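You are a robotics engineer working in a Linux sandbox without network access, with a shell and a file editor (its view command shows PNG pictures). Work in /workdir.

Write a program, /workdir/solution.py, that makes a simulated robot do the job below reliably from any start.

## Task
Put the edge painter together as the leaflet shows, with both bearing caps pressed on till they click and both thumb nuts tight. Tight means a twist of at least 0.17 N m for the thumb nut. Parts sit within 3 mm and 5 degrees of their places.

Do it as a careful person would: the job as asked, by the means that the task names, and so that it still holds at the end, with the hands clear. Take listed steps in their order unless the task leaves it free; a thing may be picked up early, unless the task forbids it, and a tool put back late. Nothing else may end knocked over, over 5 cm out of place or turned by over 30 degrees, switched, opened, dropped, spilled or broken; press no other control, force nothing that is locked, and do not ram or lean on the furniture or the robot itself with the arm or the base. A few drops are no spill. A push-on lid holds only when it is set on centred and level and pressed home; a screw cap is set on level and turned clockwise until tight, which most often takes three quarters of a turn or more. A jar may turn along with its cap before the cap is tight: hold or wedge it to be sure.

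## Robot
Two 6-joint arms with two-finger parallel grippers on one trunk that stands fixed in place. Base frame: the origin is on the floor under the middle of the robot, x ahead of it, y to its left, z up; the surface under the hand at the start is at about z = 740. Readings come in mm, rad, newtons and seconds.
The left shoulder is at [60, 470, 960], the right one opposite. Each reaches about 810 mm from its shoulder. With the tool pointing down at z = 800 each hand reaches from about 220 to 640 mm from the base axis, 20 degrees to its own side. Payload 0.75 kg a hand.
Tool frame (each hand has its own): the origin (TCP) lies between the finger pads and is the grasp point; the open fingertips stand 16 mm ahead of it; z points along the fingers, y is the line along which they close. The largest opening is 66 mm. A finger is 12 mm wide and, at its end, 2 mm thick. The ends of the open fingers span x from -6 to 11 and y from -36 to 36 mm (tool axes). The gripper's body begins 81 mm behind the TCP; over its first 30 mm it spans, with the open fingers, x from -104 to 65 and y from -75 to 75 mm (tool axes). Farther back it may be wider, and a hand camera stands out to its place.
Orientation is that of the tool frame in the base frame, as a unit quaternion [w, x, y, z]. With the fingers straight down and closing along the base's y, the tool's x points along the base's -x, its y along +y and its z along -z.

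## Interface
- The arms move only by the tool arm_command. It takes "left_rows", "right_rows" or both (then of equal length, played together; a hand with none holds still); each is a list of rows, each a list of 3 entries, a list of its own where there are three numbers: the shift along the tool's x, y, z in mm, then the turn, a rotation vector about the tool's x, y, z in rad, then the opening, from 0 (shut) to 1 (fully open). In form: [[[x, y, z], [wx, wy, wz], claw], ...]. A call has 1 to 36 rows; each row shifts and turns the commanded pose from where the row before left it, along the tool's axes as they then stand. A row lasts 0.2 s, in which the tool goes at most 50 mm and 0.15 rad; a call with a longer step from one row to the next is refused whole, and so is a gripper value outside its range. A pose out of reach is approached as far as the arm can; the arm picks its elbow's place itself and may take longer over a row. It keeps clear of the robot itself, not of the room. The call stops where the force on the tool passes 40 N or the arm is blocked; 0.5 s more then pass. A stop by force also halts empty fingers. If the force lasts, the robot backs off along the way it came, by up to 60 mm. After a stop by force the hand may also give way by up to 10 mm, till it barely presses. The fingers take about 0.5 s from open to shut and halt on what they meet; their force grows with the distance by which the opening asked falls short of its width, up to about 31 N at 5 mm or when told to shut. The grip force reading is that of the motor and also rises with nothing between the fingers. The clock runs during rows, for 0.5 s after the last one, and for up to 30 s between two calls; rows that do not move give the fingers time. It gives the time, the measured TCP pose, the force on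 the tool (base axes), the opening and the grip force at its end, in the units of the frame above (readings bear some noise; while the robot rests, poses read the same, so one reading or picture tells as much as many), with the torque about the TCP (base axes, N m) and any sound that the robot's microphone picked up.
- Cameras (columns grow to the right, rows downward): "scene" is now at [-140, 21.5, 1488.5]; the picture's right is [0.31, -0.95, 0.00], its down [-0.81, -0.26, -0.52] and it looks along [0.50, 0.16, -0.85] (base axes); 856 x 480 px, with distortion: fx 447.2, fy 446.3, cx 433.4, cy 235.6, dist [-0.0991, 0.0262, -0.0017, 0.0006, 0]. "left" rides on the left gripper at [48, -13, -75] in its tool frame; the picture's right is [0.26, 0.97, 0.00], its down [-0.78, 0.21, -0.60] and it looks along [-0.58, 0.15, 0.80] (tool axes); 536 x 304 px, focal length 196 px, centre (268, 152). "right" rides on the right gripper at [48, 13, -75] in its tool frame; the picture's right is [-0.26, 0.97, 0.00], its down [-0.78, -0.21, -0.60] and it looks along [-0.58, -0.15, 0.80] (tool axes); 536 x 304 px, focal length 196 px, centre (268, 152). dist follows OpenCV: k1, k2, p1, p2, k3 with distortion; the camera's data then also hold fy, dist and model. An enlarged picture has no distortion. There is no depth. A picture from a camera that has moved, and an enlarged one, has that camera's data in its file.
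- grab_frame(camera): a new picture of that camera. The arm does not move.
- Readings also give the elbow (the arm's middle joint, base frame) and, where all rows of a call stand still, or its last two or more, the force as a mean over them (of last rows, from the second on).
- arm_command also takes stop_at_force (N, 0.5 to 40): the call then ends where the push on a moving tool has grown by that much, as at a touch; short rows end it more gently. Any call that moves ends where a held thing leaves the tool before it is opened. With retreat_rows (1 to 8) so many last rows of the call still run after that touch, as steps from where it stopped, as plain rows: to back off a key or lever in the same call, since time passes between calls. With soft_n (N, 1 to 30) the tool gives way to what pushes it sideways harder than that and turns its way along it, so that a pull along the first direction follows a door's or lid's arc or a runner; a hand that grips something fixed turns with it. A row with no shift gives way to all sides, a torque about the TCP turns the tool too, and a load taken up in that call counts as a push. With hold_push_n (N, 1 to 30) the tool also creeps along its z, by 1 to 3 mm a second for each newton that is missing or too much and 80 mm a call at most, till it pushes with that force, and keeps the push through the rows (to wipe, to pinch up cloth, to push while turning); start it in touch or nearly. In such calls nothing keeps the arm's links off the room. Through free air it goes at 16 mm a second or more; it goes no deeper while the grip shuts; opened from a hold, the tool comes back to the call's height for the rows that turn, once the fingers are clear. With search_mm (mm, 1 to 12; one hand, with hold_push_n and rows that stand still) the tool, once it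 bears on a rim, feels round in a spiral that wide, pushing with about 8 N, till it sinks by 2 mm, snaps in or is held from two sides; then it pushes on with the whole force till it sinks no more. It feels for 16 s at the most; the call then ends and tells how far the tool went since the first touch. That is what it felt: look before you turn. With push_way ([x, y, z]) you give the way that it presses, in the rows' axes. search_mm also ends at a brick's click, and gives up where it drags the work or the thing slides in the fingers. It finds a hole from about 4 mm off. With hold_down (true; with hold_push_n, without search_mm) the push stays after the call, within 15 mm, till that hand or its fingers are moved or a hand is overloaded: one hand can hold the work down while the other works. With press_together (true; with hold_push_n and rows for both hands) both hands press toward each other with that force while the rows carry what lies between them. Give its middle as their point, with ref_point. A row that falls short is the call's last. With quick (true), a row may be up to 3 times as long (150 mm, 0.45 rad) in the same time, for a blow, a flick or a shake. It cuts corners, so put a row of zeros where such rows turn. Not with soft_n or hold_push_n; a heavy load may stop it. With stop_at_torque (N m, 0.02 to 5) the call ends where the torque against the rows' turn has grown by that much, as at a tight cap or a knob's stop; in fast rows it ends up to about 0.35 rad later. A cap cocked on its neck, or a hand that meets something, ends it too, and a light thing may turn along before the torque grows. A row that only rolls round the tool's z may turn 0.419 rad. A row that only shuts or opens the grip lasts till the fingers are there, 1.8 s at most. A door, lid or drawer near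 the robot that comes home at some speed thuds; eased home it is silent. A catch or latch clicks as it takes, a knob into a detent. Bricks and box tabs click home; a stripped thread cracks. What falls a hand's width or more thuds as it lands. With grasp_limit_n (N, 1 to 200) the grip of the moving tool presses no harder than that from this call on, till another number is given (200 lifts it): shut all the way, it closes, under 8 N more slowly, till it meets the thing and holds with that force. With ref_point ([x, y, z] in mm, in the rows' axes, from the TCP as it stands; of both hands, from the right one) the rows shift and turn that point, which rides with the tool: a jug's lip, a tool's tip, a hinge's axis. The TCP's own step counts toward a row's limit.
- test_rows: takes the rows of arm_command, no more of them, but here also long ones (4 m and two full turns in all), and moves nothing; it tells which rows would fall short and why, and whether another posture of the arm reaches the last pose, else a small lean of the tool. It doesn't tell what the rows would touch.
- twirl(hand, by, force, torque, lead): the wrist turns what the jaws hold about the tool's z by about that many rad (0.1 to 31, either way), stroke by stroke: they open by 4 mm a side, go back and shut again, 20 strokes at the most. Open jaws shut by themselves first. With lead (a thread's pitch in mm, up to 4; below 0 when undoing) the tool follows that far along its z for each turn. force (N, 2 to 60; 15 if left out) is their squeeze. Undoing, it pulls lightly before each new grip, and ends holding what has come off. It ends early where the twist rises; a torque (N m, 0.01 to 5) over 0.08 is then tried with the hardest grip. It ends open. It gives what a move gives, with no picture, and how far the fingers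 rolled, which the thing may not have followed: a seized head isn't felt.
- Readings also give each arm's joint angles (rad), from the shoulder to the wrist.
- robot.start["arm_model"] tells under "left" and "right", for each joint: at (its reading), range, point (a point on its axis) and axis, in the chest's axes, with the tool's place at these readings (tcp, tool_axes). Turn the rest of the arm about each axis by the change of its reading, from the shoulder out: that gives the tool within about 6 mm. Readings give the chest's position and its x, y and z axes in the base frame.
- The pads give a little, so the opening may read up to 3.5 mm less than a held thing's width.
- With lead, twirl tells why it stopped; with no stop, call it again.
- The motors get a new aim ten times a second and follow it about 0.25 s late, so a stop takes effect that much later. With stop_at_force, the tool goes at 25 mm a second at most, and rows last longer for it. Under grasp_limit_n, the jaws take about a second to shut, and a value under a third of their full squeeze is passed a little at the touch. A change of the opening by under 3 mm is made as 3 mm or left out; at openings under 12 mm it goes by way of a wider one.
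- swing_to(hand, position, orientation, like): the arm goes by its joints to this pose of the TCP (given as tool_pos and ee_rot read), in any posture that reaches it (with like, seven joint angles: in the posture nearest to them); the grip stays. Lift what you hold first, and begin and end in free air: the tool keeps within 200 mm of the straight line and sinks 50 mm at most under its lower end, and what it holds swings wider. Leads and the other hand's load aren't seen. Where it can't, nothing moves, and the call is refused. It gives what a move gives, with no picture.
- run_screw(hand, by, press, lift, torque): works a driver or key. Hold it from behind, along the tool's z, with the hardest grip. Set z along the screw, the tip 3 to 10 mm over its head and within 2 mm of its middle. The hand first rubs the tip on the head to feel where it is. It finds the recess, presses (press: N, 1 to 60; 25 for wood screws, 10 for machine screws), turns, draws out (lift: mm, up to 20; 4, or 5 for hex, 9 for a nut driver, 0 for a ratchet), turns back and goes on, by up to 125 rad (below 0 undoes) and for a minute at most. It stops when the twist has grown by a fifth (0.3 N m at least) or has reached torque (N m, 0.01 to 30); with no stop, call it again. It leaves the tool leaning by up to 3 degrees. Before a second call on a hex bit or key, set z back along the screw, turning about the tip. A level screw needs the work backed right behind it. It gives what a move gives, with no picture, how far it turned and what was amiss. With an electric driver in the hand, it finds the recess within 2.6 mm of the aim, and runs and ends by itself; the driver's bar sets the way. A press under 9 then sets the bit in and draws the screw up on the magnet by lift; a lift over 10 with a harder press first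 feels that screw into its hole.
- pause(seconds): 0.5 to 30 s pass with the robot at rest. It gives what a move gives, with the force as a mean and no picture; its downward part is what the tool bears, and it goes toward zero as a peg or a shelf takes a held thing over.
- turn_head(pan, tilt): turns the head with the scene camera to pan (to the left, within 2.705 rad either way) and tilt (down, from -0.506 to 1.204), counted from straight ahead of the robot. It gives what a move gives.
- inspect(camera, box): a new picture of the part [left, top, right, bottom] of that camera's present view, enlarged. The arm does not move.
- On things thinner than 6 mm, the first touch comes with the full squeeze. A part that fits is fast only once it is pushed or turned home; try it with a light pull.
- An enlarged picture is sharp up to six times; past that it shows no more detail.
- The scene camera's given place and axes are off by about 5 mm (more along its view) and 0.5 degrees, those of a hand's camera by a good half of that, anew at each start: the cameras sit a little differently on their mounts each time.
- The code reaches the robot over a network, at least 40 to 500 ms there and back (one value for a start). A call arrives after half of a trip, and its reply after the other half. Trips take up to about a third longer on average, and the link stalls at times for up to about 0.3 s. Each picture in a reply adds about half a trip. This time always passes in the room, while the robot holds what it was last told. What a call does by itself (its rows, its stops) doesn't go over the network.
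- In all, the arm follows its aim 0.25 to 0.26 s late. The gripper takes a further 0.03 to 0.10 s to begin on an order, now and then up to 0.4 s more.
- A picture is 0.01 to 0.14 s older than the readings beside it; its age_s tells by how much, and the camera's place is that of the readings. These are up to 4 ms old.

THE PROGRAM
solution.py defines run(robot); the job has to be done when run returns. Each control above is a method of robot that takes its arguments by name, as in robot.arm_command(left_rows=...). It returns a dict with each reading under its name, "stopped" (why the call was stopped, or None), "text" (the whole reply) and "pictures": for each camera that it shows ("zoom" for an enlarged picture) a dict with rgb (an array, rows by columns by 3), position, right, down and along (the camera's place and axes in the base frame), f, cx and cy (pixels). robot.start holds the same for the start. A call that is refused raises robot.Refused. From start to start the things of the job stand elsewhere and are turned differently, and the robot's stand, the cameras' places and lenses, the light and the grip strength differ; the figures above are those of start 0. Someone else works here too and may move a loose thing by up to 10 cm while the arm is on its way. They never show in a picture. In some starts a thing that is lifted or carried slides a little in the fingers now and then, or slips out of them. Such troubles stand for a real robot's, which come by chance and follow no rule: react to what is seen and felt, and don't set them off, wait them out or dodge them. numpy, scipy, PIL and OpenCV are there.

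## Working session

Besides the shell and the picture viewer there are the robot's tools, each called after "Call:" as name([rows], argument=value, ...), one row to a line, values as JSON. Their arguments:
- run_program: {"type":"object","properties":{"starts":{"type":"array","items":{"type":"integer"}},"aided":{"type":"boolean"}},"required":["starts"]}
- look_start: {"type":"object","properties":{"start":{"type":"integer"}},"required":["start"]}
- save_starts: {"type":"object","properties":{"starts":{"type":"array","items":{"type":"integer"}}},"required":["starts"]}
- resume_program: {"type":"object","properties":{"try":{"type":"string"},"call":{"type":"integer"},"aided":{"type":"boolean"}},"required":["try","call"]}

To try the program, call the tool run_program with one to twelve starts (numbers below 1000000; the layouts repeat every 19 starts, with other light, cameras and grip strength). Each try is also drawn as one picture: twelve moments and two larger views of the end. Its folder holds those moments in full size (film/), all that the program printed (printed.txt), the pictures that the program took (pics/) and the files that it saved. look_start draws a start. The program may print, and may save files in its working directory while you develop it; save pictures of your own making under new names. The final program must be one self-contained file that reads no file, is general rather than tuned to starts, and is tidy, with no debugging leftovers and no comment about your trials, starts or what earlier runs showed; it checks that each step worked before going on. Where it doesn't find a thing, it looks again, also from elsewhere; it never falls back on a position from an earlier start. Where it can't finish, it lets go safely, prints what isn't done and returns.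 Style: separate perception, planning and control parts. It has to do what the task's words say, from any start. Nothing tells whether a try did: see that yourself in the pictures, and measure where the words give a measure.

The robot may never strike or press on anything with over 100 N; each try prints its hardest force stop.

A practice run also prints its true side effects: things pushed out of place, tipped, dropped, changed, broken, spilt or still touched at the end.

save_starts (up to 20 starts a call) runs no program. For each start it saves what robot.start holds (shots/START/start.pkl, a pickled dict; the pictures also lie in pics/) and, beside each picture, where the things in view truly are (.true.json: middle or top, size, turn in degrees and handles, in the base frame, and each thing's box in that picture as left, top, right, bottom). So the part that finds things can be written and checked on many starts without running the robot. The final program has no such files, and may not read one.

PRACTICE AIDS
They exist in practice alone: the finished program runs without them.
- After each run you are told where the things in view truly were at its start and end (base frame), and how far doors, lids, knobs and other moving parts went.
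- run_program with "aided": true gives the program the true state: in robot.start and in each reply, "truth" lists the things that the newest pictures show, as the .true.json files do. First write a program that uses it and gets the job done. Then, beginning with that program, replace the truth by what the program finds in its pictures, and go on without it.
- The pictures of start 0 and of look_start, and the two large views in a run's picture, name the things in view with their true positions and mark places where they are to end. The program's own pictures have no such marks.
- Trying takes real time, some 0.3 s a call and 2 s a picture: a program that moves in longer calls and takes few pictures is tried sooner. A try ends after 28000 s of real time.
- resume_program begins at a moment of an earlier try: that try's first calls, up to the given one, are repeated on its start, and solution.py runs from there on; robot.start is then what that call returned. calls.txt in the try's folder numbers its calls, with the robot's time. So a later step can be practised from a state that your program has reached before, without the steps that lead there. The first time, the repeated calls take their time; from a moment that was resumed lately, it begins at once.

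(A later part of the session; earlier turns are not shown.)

```bash
cd /workdir; wc -l src/*; cat src/m_job.py; cat final.sh mk.sh rs.sh
```

```text
    94 src/a_geom.py
    63 src/b_kin.py
   148 src/c_shape.py
   241 src/d_parts.py
   229 src/e_fit.py
    96 src/f_world.py
    68 src/g_calib.py
   160 src/g_find.py
   254 src/h_sight.py
   263 src/j_plan.py
   268 src/k_arm.py
   326 src/l_skills.py
   136 src/m_job.py
  2346 total


# ======================================================================== the job

class Job:
    """The leaflet's steps in their order. After any trouble the arms back out, and the step begins anew with a look round."""
    HEAD_POSES = ((0.0, 0.85), (0.15, 0.95), (-0.15, 0.75))
    PATIENCE = 20

    def __init__(self, robot):
        self.robot, self.world = robot, World()
        self.skills = Skills(robot, self.world)
        self.sight, self.planner = self.skills.sight, self.skills.planner
        world = self.world
        self.parts = [world.frame, world.trough, world.wiper, world.roller, *world.caps, world.deck, *world.nuts]
        self.head_poses = itertools.cycle(self.HEAD_POSES)

    def _look_round(self, needed):
        """Brings the world up to date, and makes sure that the needed things are found."""
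        self.skills.park()
        if self.world.mat is None:
            pan, tilt = next(self.head_poses)
            self.robot.turn_head(pan=pan, tilt=tilt)
        self.sight.survey()
        for arm in self.skills.arms:
            if not arm.calibrated:
                self.skills.calibrate(arm)
        if any(thing in needed for thing in self.world.lost()):
            self.skills.sweep()
        for thing in self.world.lost():
            if thing in needed:
                raise Trouble("the %s is nowhere to be seen" % thing.kind.name)

    def _bring_frame(self):
        """Clears the frame's way and drags it to where the arms can build on it."""
        for _ in range(8):
            move, path, in_way = self.planner.drag()
            if move is None:
                return
            if not in_way:
                self.skills.drag(move)
            elif in_way[0].examined:
                self.skills.transfer(self.planner.next_move(in_way[0], False, path))
            else:
                self.skills.examine(in_way[0])

    def _free_hands(self, direct=False):
        """Puts down what a hand still holds; if direct, on its seat."""
        for arm in self.skills.arms:
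            if arm.load is not None:
                if self.world.frame.pose is None:
                    self._look_round([self.world.frame])
                self.skills.transfer(self.planner.next_move(arm.load, direct))

    def _prepare(self, frame):
        self._free_hands()
        self._look_round(self.world.things if frame.failures < 2 else [frame])
        self._bring_frame()

    def _bare_trough(self):
        """Takes the wiper off a trough that has left its place."""
        trough, wiper = self.world.trough, self.world.wiper
        if trough.loose and wiper.loose and WIPER.shape.clearance(TROUGH.shape, inv(wiper.pose) @ trough.pose) < 2:
            self.skills.transfer(self.planner.next_move(wiper, False))

    def _install(self, thing):
        trough = self.world.trough
        if thing.held:
            self._free_hands(direct=thing.failures % 2 == 1)
        else:
            self._free_hands()
            self._look_round([self.world.frame, thing, self.world.wiper])
        if thing.kind is WIPER and thing.failures:
            self.skills.check_seat(trough)
        self._bare_trough()
        for _ in range(6):
            if thing.seat is None:
                if not thing.examined:
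                    self.skills.examine(thing)
                self.skills.transfer(self.planner.next_move(thing))
        if thing.seat is None:
            raise Trouble("the %s does not get to its place" % thing.kind.name)
        if thing.kind is WIPER:
            self.skills.check_seat(trough)
        self.skills.check_seat(thing)
        if thing.kind is CAP:
            self.skills.clip(thing)
            self.skills.check_seat(thing)
        if thing.kind is NUT:
            self.skills.screw(thing)

    def _recover(self, thing, trouble):
        """Backs out after a trouble. If the same has gone wrong twice running, the thing is sought anew."""
        print("Trouble:", trouble)
        note("TROUBLE", trouble)
        if trouble == thing.last_trouble and thing.loose:
            thing.miss()
        thing.last_trouble, thing.failures = trouble, thing.failures + 1
        self.skills.withdraw()

    def unfinished(self):
        """The parts that are not done, in the leaflet's order. After a pop the caps have to be pressed again."""
        if self.world.heard("pop"):
            for cap in self.world.caps:
                cap.done, cap.failures = False, cap.failures + 1
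        return [thing for thing in self.parts if not thing.done]

    def assemble(self):
        while self.unfinished():
            thing = self.unfinished()[0]
            if thing.failures >= self.PATIENCE:
                raise Trouble("too much went wrong with the " + thing.kind.name)
            try:
                (self._prepare if thing.kind is FRAME else self._install)(thing)
                thing.done = True
            except Trouble as trouble:
                self._recover(thing, str(trouble))

    def leave(self):
        """Puts down what a hand still holds, and takes the hands clear."""
        with contextlib.suppress(Trouble):
            self._free_hands()
        for arm in self.skills.arms:
            with contextlib.suppress(Trouble):
                arm.park()


def run(robot):
    job = Job(robot)
    try:
        job.assemble()
    except Trouble as trouble:
        print("Giving up:", trouble)
    job.leave()
    missing = [thing.kind.name for thing in job.unfinished()]
    print("Not done: " + ", ".join(missing) if missing else "The edge painter is put together.")
#!/bin/bash
python3 - <<'PY'
import glob,re
s=''.join(open(f).read() for f in sorted(glob.glob('/workdir/src/[a-z]_*.py')))
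s=re.sub(r'(?m)^\s*?note\(.*\n','',s) if False else ''.join(l for l in s.splitlines(True) if not l.lstrip().startswith('note('))
s=re.sub(r'\n+(# =====)',r'\n\n\n\1',s)
s=re.sub(r'\n{4,}','\n\n\n',s)
s=re.sub(r'(?m)(?<=[^\n])\n+(class |def )',lambda m:'\n\n\n'+m.group(1),s)
s=re.sub(r'(?m)^(# =====.*)\n\n\n',r'\1\n\n',s)
open('/workdir/solution.py','w').write(s)
PY
python3 -m py_compile solution.py && cp solution.py old/final_$(date +%H%M).py
#!/bin/bash
cat src/[a-z]_*.py dev/truth.py dev/harness.py "$@" > solution.py; python3 -m py_compile solution.py
#!/bin/bash
# rs.sh RUN CALL [extra files]: build a solution that resumes from a saved state
d=runs/$1; n=$2; shift; shift
echo "STATE=($n,'$(base64 -w0 $d/state_$n.pkl)')" > /tmp/state.py; ./mk.sh /tmp/state.py "$@"
```

```bash
cd /workdir; cat src/l_skills.py
```

```text
# ======================================================================== control: skills

class Skills:
    """What the hands can do. One arm works at a time, while the other is parked."""
    SEATED = 2.6  # the height over its seat above which a part has not gone in
    HOLE_SHADE, PRESS_GAP = 0.85, 14.0
    LONG_STROKE, SHORT_STROKE = 5.3, 1.5
    NUT_GAP, NUT_DEPTH, NUT_CLEAR, NUT_PUSH = 31.0, 3.0, 16.0, 9.0
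    NUT_CAUGHT, NUT_DOWN = 4.6, 2.4  # heights over its seat below which a nut has caught the thread, and is on the deck
    SNUG, TIGHT, FIRM = 0.12, 0.18, 0.24  # N m

    def __init__(self, robot, world):
        self.world = world
        self.arms = [Arm(robot, world, hand) for hand in ("left", "right")]
        self.sight, self.planner = Sight(robot, world), Planner(world, self.arms)

    def park(self, but=None):
        for arm in self.arms:
            if arm is not but:
                arm.park()

    def _go(self, arm, tool, gap=None):
        self.park(but=arm)
        if arm.load is None:
            arm.claw = (gap or Gripper.WIDEST) / Gripper.WIDEST
        arm.travel(tool)

    def withdraw(self):
        """Backs the arms out of whatever they were doing. What they carry stays in the fingers."""
        for arm in self.arms:
            if arm.aim is not None and not arm.parked:
                with contextlib.suppress(Trouble):
                    arm.relax()
                with contextlib.suppress(Trouble):
                    if arm.load is None:
                        arm.open_to(arm.gap + 6)
                    arm.slide(arm.tool() @ shift(z=-30) if arm.load is None else shift(z=30) @ arm.tool(), free=False)

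    def calibrate(self, arm):
        """Finds the camera's place on the hand, and from a few views of the mat how the arm truly stands."""
        for count in range(4):
            self._go(arm, self.planner.calibration_view(arm, count == 0))
            for gap in (30, Gripper.WIDEST) * (count < 2):
                arm.open_to(gap)
                self.sight.find_mount(arm)
            self.sight.look(arm, apply(arm.tool() @ arm.mount, corners((-60, -40, 200), (60, 40, 200))))
        arm.calibrated = True

    def _view(self, thing, point, distance, facing=EZ):
        """Brings a free hand's camera to look at a point; gives its arm, or None if no hand gets there."""
        arm, tool, _ = self.planner.view(thing, point, distance, facing)
        if arm:
            self._go(arm, tool)
        return arm

    def sweep(self):
        """Searches the workplace with the hands' cameras till no thing is lost."""
        for y, x in itertools.product((0, -140, 140, -280, 260), (-160, -20, 120)):
            point = apply(self.world.mat, (x, y, 0))
            arm = self.world.lost() and self._view(None, point, 260)
            if arm:
                with contextlib.suppress(Trouble):
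                    self.sight.look(arm, point + corners((-70, -70, 0), (70, 70, 0)))
                    self.sight.seek_nearby()

    def examine(self, thing):
        """Makes sure on which side a thing lies, and which way a cap's holes face."""
        point, sides = thing.pose[:3, 3], [unit(side * thing.pose[:3, 2] + 0.3 * EZ) for side in (1, -1)]
        facing = min(sides, key=lambda side: self.planner.view(thing, point, 200, side)[2]) if thing.kind is CAP else EZ
        arm = self._view(thing, point, 200, facing)
        if arm is None:
            raise Trouble("no camera gets a view of the " + thing.kind.name)
        self.sight.rest_of(arm, thing)
        if thing.kind is CAP:
            flips = [UPRIGHT, turn(EY, np.pi)]
            shades = [self.sight.hole_shade(thing.pose @ flip) for flip in flips]
            for k, flip in enumerate(flips):
                face = -(thing.pose @ flip)[:3, 2]
                if shades[k] is None and (shades[1 - k] or 1) > self.HOLE_SHADE and face[2] > -0.5:
                    self.sight.look_at(self._view(thing, point, 200, unit(face + 0.3 * EZ)) or arm, thing)
                    shades[k] = self.sight.hole_shade(thing.pose @ flip)
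            thing.pose = thing.pose @ flips[np.argmin([shade or self.HOLE_SHADE for shade in shades])]
        thing.examined = True

    def _take_hold(self, move):
        arm, thing = move.arm, move.thing
        self._go(arm, move.taking(thing.pose) @ shift(z=-50), move.wide)
        self.sight.look_at(arm, thing)
        arm.poise(move.taking(thing.pose), 6.0)
        self.sight.look_at(arm, thing)
        target, planned = move.taking(thing.pose), inv(move.grip)
        arm.settle(target, 1.0)
        if not arm.shut_on(move.width):
            raise Trouble("the fingers missed the " + thing.kind.name)
        miss = offset(inv(arm.tool()) @ target @ planned, planned)
        arm.take(thing, move.width, nudged(planned, miss * (1, 0, 1, 0, 1, 0)))

    def _let_go(self, move):
        move.arm.release(move.parting)
        move.arm.slide(move.arm.tool() @ shift(z=-35))

    def transfer(self, move):
        """Takes a thing, unless it is in the hand already, and brings it to the move's goal.

        Small things are carried gently: a hard pinch would shoot them away if they slipped.
        """
        arm, in_hand = move.arm, move.arm.load is not None
        if not in_hand:
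            self._take_hold(move)
            self.sight.watch_load(arm, lifted=False)
        arm.gentle = move.thing.kind in (WIPER, CAP, NUT)
        if not in_hand:
            arm.slide(shift(z=35) @ arm.tool(), free=False)
        if move.seat is None:
            self._set_down(move)
        else:
            self._insert(move)

    def _set_down(self, move):
        arm, thing = move.arm, move.thing

        def tool(height):
            axes = (move.goal @ move.grip)[:3, :3]
            return pose(move.goal[:3, 3] + height * EZ - axes @ arm.hold[:3, 3], axes)

        self._go(arm, tool(22))
        with contextlib.suppress(Trouble):
            self.sight.watch_load(arm)
        arm.poise(tool(0), 6.0)
        arm.line_up(tool(0), 6.0, 10, 1.5)
        if arm.lower(tool(0)[2, 3], 0.7 * arm.LIGHT_PUSH) > 7:
            raise Trouble("something is in the way of the " + thing.kind.name)
        note("release", offset(arm.tool(), tool(0)))
        arm.relax()
        thing.put(move.goal, 2, 2)
        self._let_go(move)
        self.sight.look_at(arm, thing)
        note("put down", offset(thing.pose, move.goal))

    def drag(self, move):
        """Slides the frame over the table, since it is too heavy to lift."""
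        arm, frame = move.arm, move.thing
        self._take_hold(move)
        try:
            arm.drag(move.goal @ inv(frame.pose) @ arm.tool())
            arm.relax()
        finally:
            step = offset(arm.tool() @ arm.hold, frame.pose)
            frame.put(nudged(frame.pose, step * (1, 1, 0, 0, 0, 1)), 2, 2)
            self._let_go(move)
        self.sight.look_at(arm, frame)
        note("dragged", offset(frame.pose, move.goal))

    def _insert(self, move):
        """Lines the thing in hand up with its seat and lowers it home; tries again from wherever it catches."""
        arm, thing, frame = move.arm, move.thing, self.world.frame
        level, end = ENTRY[thing.kind], REST_HEIGHT.get(thing.kind, 0.0)
        radii = (1.9,) if thing.kind is WIPER else (1.9, 3.0, 4.0)  # wider circles of the wiper would drag the trough along

        def tool(height):
            return shift(z=height) @ frame.pose @ move.seat @ inv(arm.hold)

        def height():
            return arm.tool()[2, 3] - tool(0)[2, 3]

        def watch():
            self.sight.watch_load(arm)
            self.sight.confirm(frame)
            if thing.kind is not ROLLER and norm(rotvec(arm.hold @ move.grip)) > 9 * DEG:
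                raise Trouble("the %s has turned in the fingers" % thing.kind.name)

        def sinks(touch, depth):
            """Bears lightly on the thing at the height touch, and feels round till it has sunk below depth."""
            arm.lower(tool(touch)[2, 3], arm.LIGHT_PUSH)
            note("lowered", thing.kind.name, offset(arm.tool(), tool(touch)))
            for radius in radii:
                if height() > depth:
                    arm.rub(tool(touch), radius, tool(depth)[2, 3])
                    note("rubbed", offset(arm.tool(), tool(touch)))
            return height() <= depth

        self._go(arm, tool(level + 24))
        watch()
        arm.gentle = False
        for aside in ((0, 0, 0), (-1, 0.4, 0), (1, -0.4, 0), (0, 0, 0)):
            arm.poise(tool(level), 7.0)
            watch()
            arm.line_up(pose(frame.pose[:3, :3] @ aside) @ tool(level), 7.0, thing.kind.radius, 0.55)
            if sinks(level, level - 2.2):
                if height() > end + 5:
                    arm.slide(tool(end + 2), 5.0, False)
                if sinks(end, end + self.SEATED):
                    break
        else:
            raise Trouble("the %s does not go into its place" % thing.kind.name)
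        arm.relax()
        thing.seat, thing.clicked = shift(z=end) @ move.seat, False
        self._let_go(move)

    def check_seat(self, thing):
        """Looks whether a thing sits on its seat, also from elsewhere. If not, it and what it carries count as loose or lost."""
        frame, arm = self.world.frame, next((arm for arm in self.arms if not arm.parked), None)
        for side in range(3):
            if side or arm is None:
                arm = self._view(frame, (frame.pose @ thing.seat)[:3, 3], 160, unit(EZ + rot(EZ * 2.1 * side)[0] * 0.6))
            place = arm and self.sight.seat_error(arm, thing)
            if place is not None and thing.kind.sits(place, thing.seat):
                if thing.kind is TROUGH:
                    thing.seat = shift(np.clip(place[0, 3], -1, 1) - thing.seat[0, 3]) @ thing.seat
                return
        if thing.kind is NUT and place is not None and NUT.sits(place, shift(z=-THREAD_LENGTH) @ thing.seat):
            place = place @ OVERTURNED  # it slides down the stud if it is upside down
        for part in (self.world.wiper, thing) if thing.kind is TROUGH else (thing,):
            if part.seat is not None:
                part.unseat(None if place is None else frame.pose @ place @ inv(thing.seat) @ part.seat)
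        raise Trouble("the %s does not sit in its place" % thing.kind.name)

    def clip(self, cap):
        """Presses on a cap with the fingertips, harder and harder, till it clicks. It may have clicked as it was set on."""
        frame, home = self.world.frame, shift(z=SEATS[CAP][0][2, 3] - cap.seat[2, 3]) @ cap.seat
        arm, grip = self.planner.presser(home)

        def tool(height):
            return shift(z=height) @ frame.pose @ grip

        self._go(arm, tool(24), self.PRESS_GAP)
        self.sight.look_at(arm, frame)
        arm.poise(tool(REST_HEIGHT[CAP]), 6.0)
        self.sight.look_at(arm, frame)
        arm.line_up(tool(REST_HEIGHT[CAP]), 6.0, 10, 0.9)
        arm.lower(tool(REST_HEIGHT[CAP])[2, 3], arm.LIGHT_PUSH)
        cap.clicked |= self.world.heard("snap")
        for force in (14, 20, 25)[:2 if cap.clicked else 3]:
            miss = offset(arm.tool(), tool(0))
            note("pressing", force, miss, cap.clicked)
            if miss[2] < -3 or norm(miss[:2]) > 5:
                raise Trouble("the fingers have slid off the bearing cap")
            arm.press(force)
            if self.world.heard("snap"):
                cap.seat, cap.clicked = home, True
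                break
        note("pressed", cap.clicked, offset(arm.tool(), tool(0)))
        arm.relax()
        arm.slide(arm.tool() @ shift(z=-35))
        if not cap.clicked:
            raise Trouble("the bearing cap does not click")

    def _over_nut(self, arm, nut, aside, roll):
        """The pose in which the upright hand holds a nut, aside of its TCP, with its last joint at the reading roll."""
        centre = (self.world.frame.pose @ nut.seat)[:3, 3]
        return upright(arm, centre + (Gripper.TIP[2] - self.NUT_DEPTH) * EZ, roll) @ shift(-aside)

    def _nut_height(self, arm, nut, roll):
        """Turns the open hand back, clear of the deck, and measures how high the nut stands over its seat."""
        home = SEATS[NUT][0][2, 3]
        arm.relax()
        arm.open_to(self.NUT_GAP)
        if arm.tool()[2, 3] < self._over_nut(arm, nut, 0.0, roll)[2, 3] - 2:
            arm.poise(arm.tool(), 5.0)
        arm.roll(arm.linkage.side * (arm.q[5] - roll), pace=0.4, rest=1)
        place = self.sight.seat_error(arm, nut)
        if place is None or norm(place[:2, 3] - nut.seat[:2, 3]) > 3:
            raise Trouble("the thumb nut is not on its stud")
        nut.seat = shift(z=np.clip(place[2, 3], home, home + THREAD_LENGTH + 1) - nut.seat[2, 3]) @ nut.seat
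        return nut.seat[2, 3] - home

    def _grip_nut(self, arm, nut, aside, roll):
        """Takes hold of a nut on its stud. Fingers that are not well round it first line up above it."""
        target = self._over_nut(arm, nut, aside, roll)
        miss = offset(arm.tool(), target)
        if norm(miss[:2]) > 5 or miss[2] > 7:
            arm.poise(target, self.NUT_CLEAR)
            arm.line_up(target, self.NUT_CLEAR, 12, 1.0)
            if arm.lower(target[2, 3]) > 7:
                raise Trouble("the fingers do not get round the thumb nut")
        arm.line_up(target, 0.0, 12, 0.9)
        if abs(arm.tool()[2, 3] - target[2, 3]) > 2.2:
            arm.poise(target, 5.0)
            arm.settle(target, 0.9)
        arm.relax()
        note("at nut", offset(arm.tool(), target), nut.seat[2, 3] - SEATS[NUT][0][2, 3], miss)
        if not arm.shut_on(NUT.widths[0]):
            raise Trouble("the fingers missed the thumb nut on its stud")

    @staticmethod
    def _stroke(arm, angle, aside, twist):
        """Turns the nut in the fingers, and tells whether it came to resist with this twist."""
        reason = arm.roll(angle, aside, stop_at_torque=twist)
        note("stroke" if twist < Skills.FIRM else "firmed", reason is not None, angle, twist, arm.q[5], arm.gap)
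        if reason and "torque" not in reason:
            raise Trouble("the fingers have slid off the thumb nut")
        return reason is not None

    def screw(self, nut):
        """Runs a nut down its stud stroke by stroke, till it is on the deck and resists with the twist asked for.

        The strokes in which it may get tight are short, and hold it with the very middle of the fingertips.
        """
        arm = self.planner.turner((self.world.frame.pose @ nut.seat)[:3, 3])
        start, stopped, short, stops = arm.linkage.side * self.LONG_STROKE / 2, False, False, 0
        self._go(arm, shift(z=25) @ self._over_nut(arm, nut, 2.0, start), self.NUT_GAP)
        self.sight.look_at(arm, self.world.frame)
        for _ in range(22):
            height = self._nut_height(arm, nut, start)
            free_turn, down = 2 * np.pi * (height - 0.5) / THREAD_PITCH, height < self.NUT_DOWN
            short = stopped or free_turn < 2 or short and down
            aside, angle = (3.5, self.SHORT_STROKE) if short else (2.0, min(free_turn, self.LONG_STROKE))
            self._grip_nut(arm, nut, aside, start)
            if height > self.NUT_CAUGHT:
                arm.press(self.NUT_PUSH)
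            stopped = self._stroke(arm, angle, aside, self.SNUG if down and not short else self.TIGHT)
            stops += stopped and short and down
            if stops == 2:
                break
            nut.seat = shift(z=-min(height, THREAD_PITCH * angle / (2 * np.pi)) * (not stopped)) @ nut.seat
        if not stops:
            raise Trouble("the thumb nut does not get tight")
        for _ in range(2):
            self._nut_height(arm, nut, start)
            self._grip_nut(arm, nut, 3.5, start)
            if self._stroke(arm, 1.0, 3.5, self.FIRM):
                break
        arm.open_to(self.NUT_GAP)
        arm.slide(arm.tool() @ shift(z=-30))
```

```bash
cd /workdir; cat src/d_parts.py src/f_world.py
```

```text
def bearing_posts(shape, half, inner, outer, foot, top, slot):
    """Two posts across the y axis, each with a slot for the roller's axle that ends at the height slot."""
    outline = [(foot, -half), (top, -half), (top, -3.5), (slot, -3.5), (slot, 3.5), (top, 3.5), (top, half), (foot, half)]
    for near, far in ((inner, outer), (-outer, -inner)):
        shape.prism(outline, 1, near, far, 0.5)
        shape.block((-half, near, 0), (half, far, slot), 0.4)
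        for side in (1, -1):
            shape.block((3.5 * side, near, 0), (half * side, far, top), 0.4)


def frame_shape():
    shape = Shape(2.0)
    shape.box((-80, -42, 0), (80, 42, 12), 1.0, (0.6, 1, 1))
    bearing_posts(shape, 15, 18.5, 28.5, 12, 45.5, 35.5)
    for k in (1, -1):
        for x in (9, -9):
            shape.cylinder((x, 23.5 * k, 45.5), (x, 23.5 * k, 52), 1.5, (0, 0.4, 0.3), 1.0)
        shape.cylinder((62 * k, 28 * k, 12), (62 * k, 28 * k, 50), 8, (0.3, 1, 1.5))
        shape.cylinder((62 * k, 28 * k, 50), (62 * k, 28 * k, 65), 2.9, (0, 1, 0.5), 1.5)
        shape.box((31 * k - 2, -15, 12), (31 * k + 2, 15, 16), 0.3, (0.3, 0.5, 1))
    return shape


def trough_shape():
    shape = Shape(1.5)
    shape.prism([(-28, -18), (28, -18), (28, 18), (-28, 18)], 2, 0, 22, 1.0, corner=3)
    shape.prism([(-25, -15), (-25, 15), (25, 15), (25, -15)], 2, 0, 22, 0.8, (0, 0, 1), 1.5)
    for k in (1, -1):
        shape.block((25 * k, -16, 0), (28 * k, 16, 22), 0.6)
        shape.block((-26, 15 * k, 0), (26, 18 * k, 22), 0.6)
    shape.block((-26, -16, 0), (26, 16, 3), 0.6)
    return shape


def wiper_shape():
    shape = Shape(1.0)
    shape.prism([(0, -8.5), (22, -8.5), (22, 8.5), (0, 8.5), (0, 2), (9, 2), (9, -2), (0, -2)], 1, -14.5, 14.5, 0.4)
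    shape.block((-8.5, -14.5, 9), (8.5, 14.5, 22), 0.35)
    for k in (1, -1):
        shape.block((2 * k, -14.5, 0), (8.5 * k, 14.5, 22), 0.35)
    return shape


def roller_shape():
    shape = Shape(1.5)
    shape.cylinder((0, -12, 0), (0, 12, 0), 16.1, rounding=1.0)
    for k in (1, -1):
        shape.cylinder((0, 12 * k, 0), (0, 17.2 * k, 0), 4, (0.5, 1, 0.5), 0.5)
        shape.cylinder((0, 17.2 * k, 0), (0, 28 * k, 0), 2.95, (0, 1, 1), 0.3)
    return shape


def cradle_shape():
    shape = Shape(1.5)
    shape.box((-25, -30, 0), (25, 30, 4.7), 0.8, (0.6, 1, 1))
    bearing_posts(shape, 12, 20, 28.2, 4.7, 27.7, 21)
    return shape


def cap_shape():
    shape = Shape(0.8)
    shape.box((-15, -5, -6), (15, 5, 6), 0.3, corner=2)
    for x in (9, -9):
        shape.ring(np.array([x, 0, -6]), -EZ, 2.4, True, 0.4)
    return shape


def deck_shape():
    shape = Shape(2.0)
    for k in (1, -1):
        outline = k * np.array([(30, -17, 0), (76.3, -17, 0), (76.3, 40.8, 0), (48, 40.8, 0), (48, 17, 0), (30, 17, 0)])
        for a, b in zip(outline, outline[1:]):
            out = unit(np.cross(b - a, EZ))
            shape.edge(a + 3 * EZ, b + 3 * EZ, EZ, out, trim=3)
            shape.edge(a, b, -EZ, out, weight=0.3, trim=3)
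        shape.edge((14.2 * k, -13, 3), (14.2 * k, 13, 3), EZ, -k * EX)
        shape.ring(np.array([62 * k, 28 * k, 3]), EZ, 3.2, True, 1.5)
        shape.block((14.2 * k, -17, 0), (76.3 * k, 17, 3))
        shape.block((48 * k, 0, 0), (76.3 * k, 40.8 * k, 3))
        shape.box((-30, 15.35 * k - 1.65, 0), (30, 15.35 * k + 1.65, 16.7), 0.4, (0.3, 1, 1))
    return shape


def nut_shape():
    shape = Shape(0.8)
    shape.cylinder((0, 0, -7), (0, 0, 7), 10.8)
    for k in (1, -1):
        shape.ring(7 * k * EZ, k * EZ, 3.3, True)
    return shape


def mat_shape(whole):
    """The cutting mat of this workplace, about its middle, and the two mats beside it.

    Either their far and side outlines, or the outlines and lines as far as nothing is likely to lie on them.
    """
    shape = Shape(5.0)
    for low, high, first in ((-240, 240, -180), (270, 750, 310), (-780, -300, -720)):
        shape.prism([(-200, low), (200, low), (200, high), (-200, high)], 2, -1, 0, weights=(0, 0, 1))
        for x in (-188, *range(-170, 140, 50)):
            shape.edge((x, low + 14, 0), (x, high - 14, 0), EZ, EZ, kind=Shape.LINE)
        for y in (low + 12, high - 12, *range(first, high - 15, 50)):
            shape.edge((-186, y, 0), (160, y, 0), EZ, EZ, kind=Shape.LINE)
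    x, y, kind = shape.samples[:, [0, 1, 14]].T
    shape.samples = shape.samples[(kind == Shape.EDGE) & (x > -150) if whole else (x < 165) & (y > -345) & (y < 420)]
    return shape


def plate_shape():
    """The plate on which the robot's arms stand, in the base frame."""
    shape = Shape(1.0)
    shape.block((-100, -700, 780), (195, 700, 800))
    return shape


class Gripper:
    """The hand, in the axes of its tool."""
    TIP, TIP_HALF_WIDTH, WIDEST = np.array([4.1, 0.0, 15.35]), 4.7, 66.0
    _shapes = {}

    @classmethod
    def shape(cls, gap):
        gap = round(gap * 5) / 5
        if gap not in cls._shapes:
            shape = cls._shapes[gap] = Shape(1.5)
            for side in (1, -1):
                cls._add_finger(shape, side, gap)
            shape.block((-104, -75, -120), (65, 75, -81), 25)
            shape.block((30, -30, -81), (62, 30, -65), 25)
            shape.block((-50, -50, -250), (50, 50, -120))
        return cls._shapes[gap]

    @staticmethod
    def _add_finger(shape, side, gap):
        def point(x, z, thickness=0.0):
            return np.array([x, side * (gap / 2 - 0.2 + 0.098 * (15.35 - z) + thickness), z])

        front, back, heel = point(8.7, 15.35), point(-0.55, 15.35), point(-21.95, -45)
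        outer, knuckle = point(8.7, 15.35, 3.5), point(19.7, -32.75, 15.7)
        for a, b, weight in ((front, back, 2), (back, heel, 1), (outer, outer + 0.6 * (knuckle - outer), 1),
                             (point(1.5, 2), point(10.3, -37.1), 0.5)):
            shape.edge(a, b, 0, 0, 0, weight, Shape.BARREL)
        shape.solid([front, back, outer, point(-0.55, 15.35, 2), point(-24.5, -53), point(-24.5, -53, 19), point(19.7, -32.75),
                     knuckle, point(17.6, -53), point(17.6, -53, 19)], -1.0)
        shape.block(point(9.6, -37, 0.5), point(25.6, -53, 20), -0.5)
        shape.block(point(-24, -50), point(20, -81, 19))


class Pinch:
    """A way to hold a thing, from any side round the line along which the fingers close.

    The fingers aim at a point. reach tells how far past it their tips may go: toward the bottom and the other three
    sides in turn, or one figure for all sides. Only a pinch that fits can put the thing on its seat.
    """

    def __init__(self, close, width, point, reach, dislike=0.0, fits=True):
        self.close, self.width, self.point, self.reach, self.dislike = close, width, point, reach, dislike
        self.misfit = 0.0 if fits else np.inf

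    def grips(self):
        """Poses of the tool in the thing's axes."""
        bottom = -EZ if abs(self.close[2]) < 0.5 else -EX
        sides = [rot(self.close * k * np.pi / 2) @ bottom for k in range(4)]
        for step, close in itertools.product(range(48), (self.close, -self.close)):
            ahead = rot(self.close * step * np.pi / 24) @ bottom
            axes = np.column_stack([np.cross(close, ahead), close, ahead])
            depth = self.reach if np.isscalar(self.reach) else min(
                (room - Gripper.TIP_HALF_WIDTH * abs(side @ axes[:, 0])) / (side @ ahead)
                for side, room in zip(sides, self.reach) if side @ ahead > 0.55)
            yield pose(self.point + depth * ahead - axes @ Gripper.TIP, axes)


class Kind:
    """What is known of one kind of thing.

    colour: its brightness, redness and yellowness against the mat's, and their tolerances. rests: its poses on the
    table, the likeliest first. twins: turns after which it looks the same. axle: the axis about which it is round.
    """

    def __init__(self, name, shape, colour, rests, pinches=(), twins=(np.eye(4), turn(EZ, np.pi)), axle=None):
        self.name, self.shape, self.colour, self.twins, self.axle = name, shape, np.array(colour), twins, axle
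        self.rests = [shift(z=-apply(r, shape.skin)[:, 2].min()) @ r for r in rests]
        self.stages = list({tuple((rest @ twin)[2, :3].round()): rest @ twin for rest in self.rests for twin in twins}.values())
        self.radius = np.linalg.norm(shape.skin[:, :2], axis=1).max()
        pairs = [(grip, pinch) for pinch in pinches for grip in pinch.grips()]
        self.grips = np.array([grip for grip, _ in pairs])
        figures = np.array([(pinch.width, pinch.dislike, pinch.misfit) for _, pinch in pairs], float)
        self.widths, self.dislikes, self.misfits = figures.reshape(-1, 3).T

    def box(self, place, margin):
        """The corners of a box round it at a pose."""
        return apply(place, corners(self.shape.skin.min(0) - margin, self.shape.skin.max(0) + margin))

    def sits(self, place, seat):
        """Whether a measured pose is that of a seat, as nearly as a picture can tell."""
        miss = offset(place, seat)
        turned = norm(miss[3:]) if self.axle is None else angle_between(place[:3, :3] @ self.axle, seat[:3, :3] @ self.axle)
        return norm(miss[:2]) < 3 and turned < 5 * DEG and abs(miss[2]) < min(2.2, 3.2 - turned * self.radius)

    def headings(self, rest):
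        """The turns about the vertical in which it looks different in this rest."""
        up = rest[2, :3]
        if self.axle is not None and abs(self.axle @ up) > 0.9:
            return [0.0]
        halved = self.axle is not None or (abs(up[2]) > 0.9 and len(self.twins) > 1)
        return np.arange(0, np.pi if halved else 2 * np.pi, min(4 / self.radius, np.pi / 14))


UPRIGHT, ON_SIDE, ON_END, OVERTURNED = np.eye(4), turn(EX, np.pi / 2), turn(EY, np.pi / 2), turn(EX, np.pi)
BLUE, WHITE = ((-0.1, -0.28, -0.34), (0.6, 0.13, 0.13)), ((0.55, 0.09, 0.09), (0.35, 0.13, 0.13))
RED, BLACK = ((-0.3, 1.1, 0.2), (0.9, 0.55, 0.3)), ((-1.0, 0.12, 0.12), (0.72, 0.2, 0.22))
BRASS, WOOD = ((-0.1, 0.33, 1.1), (1.0, 0.2, 0.48)), ((-0.15, 0.37, 0.8), (0.6, 0.15, 0.33))
IN_CRADLE, FRAME_FOOT = shift(z=24), np.array([80, 42])

FRAME = Kind("frame", frame_shape(), BLUE, [UPRIGHT], [Pinch(EY, 57, (0, 0, 30), (6, 8, 6, 8))])
TROUGH = Kind("trough", trough_shape(), WHITE, [UPRIGHT, ON_SIDE, OVERTURNED], [
    Pinch(EX, 56, (0, 0, 12), (4, 10, 6, 10)), Pinch(EY, 36, (0, 0, 11), (6, 10, 6, 10), fits=False),
    *(Pinch(EX, 56, (0, y, 15), (4, 4, 4, 4), 3.0, False) for y in (8, -8))])
WIPER = Kind("wiper", wiper_shape(), RED, [UPRIGHT, ON_END, ON_SIDE, OVERTURNED], [
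    Pinch(EX, 17, (0, 0, 13), (5, 9, 6, 9)), Pinch(EY, 29, (0, 0, 15), (4, 5, 4, 5), 0.2)])
ROLLER = Kind("roller", roller_shape(), BRASS, [UPRIGHT], [
    Pinch(EY, 24, (0, 0, 0), -7.0), Pinch(EX, 32, (0, 0, 0), (6, 9, 6, 9), 3.0, False)], axle=EY)
CRADLE = Kind("cradle", cradle_shape(), WOOD, [UPRIGHT])
FULL_CRADLE = Kind("cradle", cradle_shape().join(ROLLER.shape, IN_CRADLE), WOOD, [UPRIGHT])
CAP = Kind("bearing cap", cap_shape(), BLACK, [ON_SIDE, UPRIGHT, OVERTURNED], [
    Pinch(EX, 30, (0, 0, 0), (3.5, 2.8, 3.5, 2.8)), Pinch(EY, 10, (0, 0, 0), (3.5, 10, 3.5, 10), 0.5, False),
    Pinch(EZ, 12, (0, 0, 0), (10, 2.8, 10, 2.8), 0.5, False)])
DECK = Kind("deck", deck_shape(), WHITE, [UPRIGHT], [
    Pinch(EY, 34, (0, 0, 9), (3, 20, 4, 20), fits=False), *(Pinch(EY, 34, (x, 0, 7.5), 0.0) for x in (24, -24))])
NUT = Kind("thumb nut", nut_shape(), BRASS, [UPRIGHT, ON_SIDE, OVERTURNED], [
    *(Pinch(rot(EZ * k * np.pi / 4) @ EY, 22, (0, 0, 0), (4, 7, 4, 7)) for k in range(4)), Pinch(EZ, 14, (0, 0, 0), 6.0, 1.0, False)],
    (UPRIGHT, OVERTURNED), EZ)
MAT, MAT_OUTLINE, PLATE = mat_shape(False), mat_shape(True), plate_shape()

SEATS = {TROUGH: [shift(z=12)], WIPER: [shift(26.5, 0, 24), shift(-26.5, 0, 24)], ROLLER: [shift(z=38.5)],
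         CAP: [shift(0, 23.5, 51.5), shift(0, -23.5, 51.5)], DECK: [shift(z=50)], NUT: [shift(62, 28, 60), shift(-62, -28, 60)]}
ENTRY = {TROUGH: 33.5, WIPER: 10.0, ROLLER: 10.0, CAP: 6.5, DECK: 15.0, NUT: 12.0}  # height over the seat at which it meets the frame
THREAD_LENGTH, THREAD_PITCH = 6.3, 1.0
REST_HEIGHT = {CAP: 1.5, NUT: THREAD_LENGTH}  # height over the seat at which it rests till it is fastened


# ======================================================================== perception: what is where

class Trouble(Exception):
    """A step did not work."""


class Thing:
    """One part. It is loose on the table, in a hand, seated on the frame at the pose seat, or lost and without a pose."""

    def __init__(self, kind):
        self.kind, self.pose, self.covariance, self.former = kind, None, None, None
        self.seat, self.held, self.clicked, self.done = None, False, False, False
        self.seen, self.examined = False, False
        self.empty_places, self.failures, self.last_trouble = [], 0, None

    def put(self, place, millimetres, degrees):
        """Notes that it stands at a pose, as surely as the figures say."""
        self.pose, self.covariance = place, spread((millimetres, millimetres, 0.1), (0.1, 0.1, degrees))

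    def likeliest(self, place):
        """Of the poses that look like this one, that which is turned least from how it last stood."""
        last = next(known for known in (self.pose, self.former, place) if known is not None)
        return min((place @ twin for twin in self.kind.twins), key=lambda option: norm(offset(option, last)[3:]))

    def lose(self):
        self.former, self.pose = self.pose, None

    def unseat(self, place):
        """Counts it as loose at about this pose, or as lost if there is none."""
        self.seat, self.done, self.pose, self.covariance = None, False, place, spread(1.5, 2.5)

    def miss(self):
        """Counts it as lost, and its place as one where a look from afar is not to be trusted."""
        self.empty_places.append(self.pose[:3, 3])
        self.lose()

    @property
    def loose(self):
        return self.pose is not None and self.seat is None and not self.held


class World:
    """The workplace: the mat, the parts, and the room that they leave."""
    TABLE = 740.0
    NEAR_EDGE = -220.0  # where the table ends, from the mat's middle
    ABOVE_ALL = TABLE + 92
    LEAFLET_LINES = (170, 182, 194, 206, 218)  # how far behind the mat's middle the leaflets may stand, the wariest guess first

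    def __init__(self):
        self.mat, self.leaflet_line, self.sounds = None, self.LEAFLET_LINES[0], ""
        self.frame, self.cradle, self.roller = Thing(FRAME), Thing(CRADLE), Thing(ROLLER)
        self.deck, self.trough, self.wiper = Thing(DECK), Thing(TROUGH), Thing(WIPER)
        self.caps, self.nuts = [Thing(CAP), Thing(CAP)], [Thing(NUT), Thing(NUT)]
        self.things = [self.frame, self.cradle, self.roller, self.deck, self.trough, self.wiper, *self.nuts, *self.caps]

    def assembly(self, without=None):
        """The frame with what is seated on it, as one shape."""
        shape = Shape(FRAME.shape.spacing).join(FRAME.shape, np.eye(4))
        for thing in self.things:
            if thing.seat is not None and thing is not without:
                shape.join(thing.kind.shape, thing.seat)
        return shape

    def open_seats(self, kind):
        """The poses on the frame that a thing of this kind may still take."""
        taken = [thing.seat[:3, 3] for thing in self.things if thing.kind is kind and thing.seat is not None]
        spins = [np.eye(4)] if kind.axle is None else [turn(kind.axle, k * np.pi / 24) for k in range(-6, 7)]
        carrier = shift(self.trough.seat[0, 3] if kind is WIPER and self.trough.seat is not None else 0)
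        seats = [seat for seat in SEATS[kind] if all(norm(seat[:2, 3] - other[:2]) > 5 for other in taken)]
        return np.array([carrier @ seat @ twin @ spin for seat in seats for twin in kind.twins if twin[2, 2] > 0 for spin in spins])

    def heard(self, sound):
        """Whether the microphone has picked up a sound since this was last asked."""
        there, self.sounds = sound in self.sounds, self.sounds.replace(sound, "")
        return there

    def lost(self):
        return [thing for thing in self.things if thing.pose is None and thing.seat is None]

    def standing(self, without=None):
        """The things that stand on the table, each with its shape."""
        return [(thing, self.assembly(without) if thing is self.frame else thing.kind.shape)
                for thing in self.things if thing.loose and thing is not without]

    def room(self, points):
        """How far each point keeps from the table, the robot's base plate, the leaflets and the neighbours' work."""
        x, y, z = np.moveaxis(apply(inv(self.mat), points), -1, 0)
        plate = np.maximum(points[..., 0] - 195, points[..., 2] - 850)
        return np.minimum.reduce([z, plate, 0.8 * (self.leaflet_line + 0.72 * z - x), np.maximum(302 - y, z - 32),
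                                  np.maximum(y + 351, z - 35), np.maximum(y + 395, z - 62)])

    def clearance(self, shape, place, standing):
        """The room that a shape at a pose has among the standing things."""
        return min([shape.clearance(other, inv(place) @ thing.pose) for thing, other in standing], default=np.inf)
```

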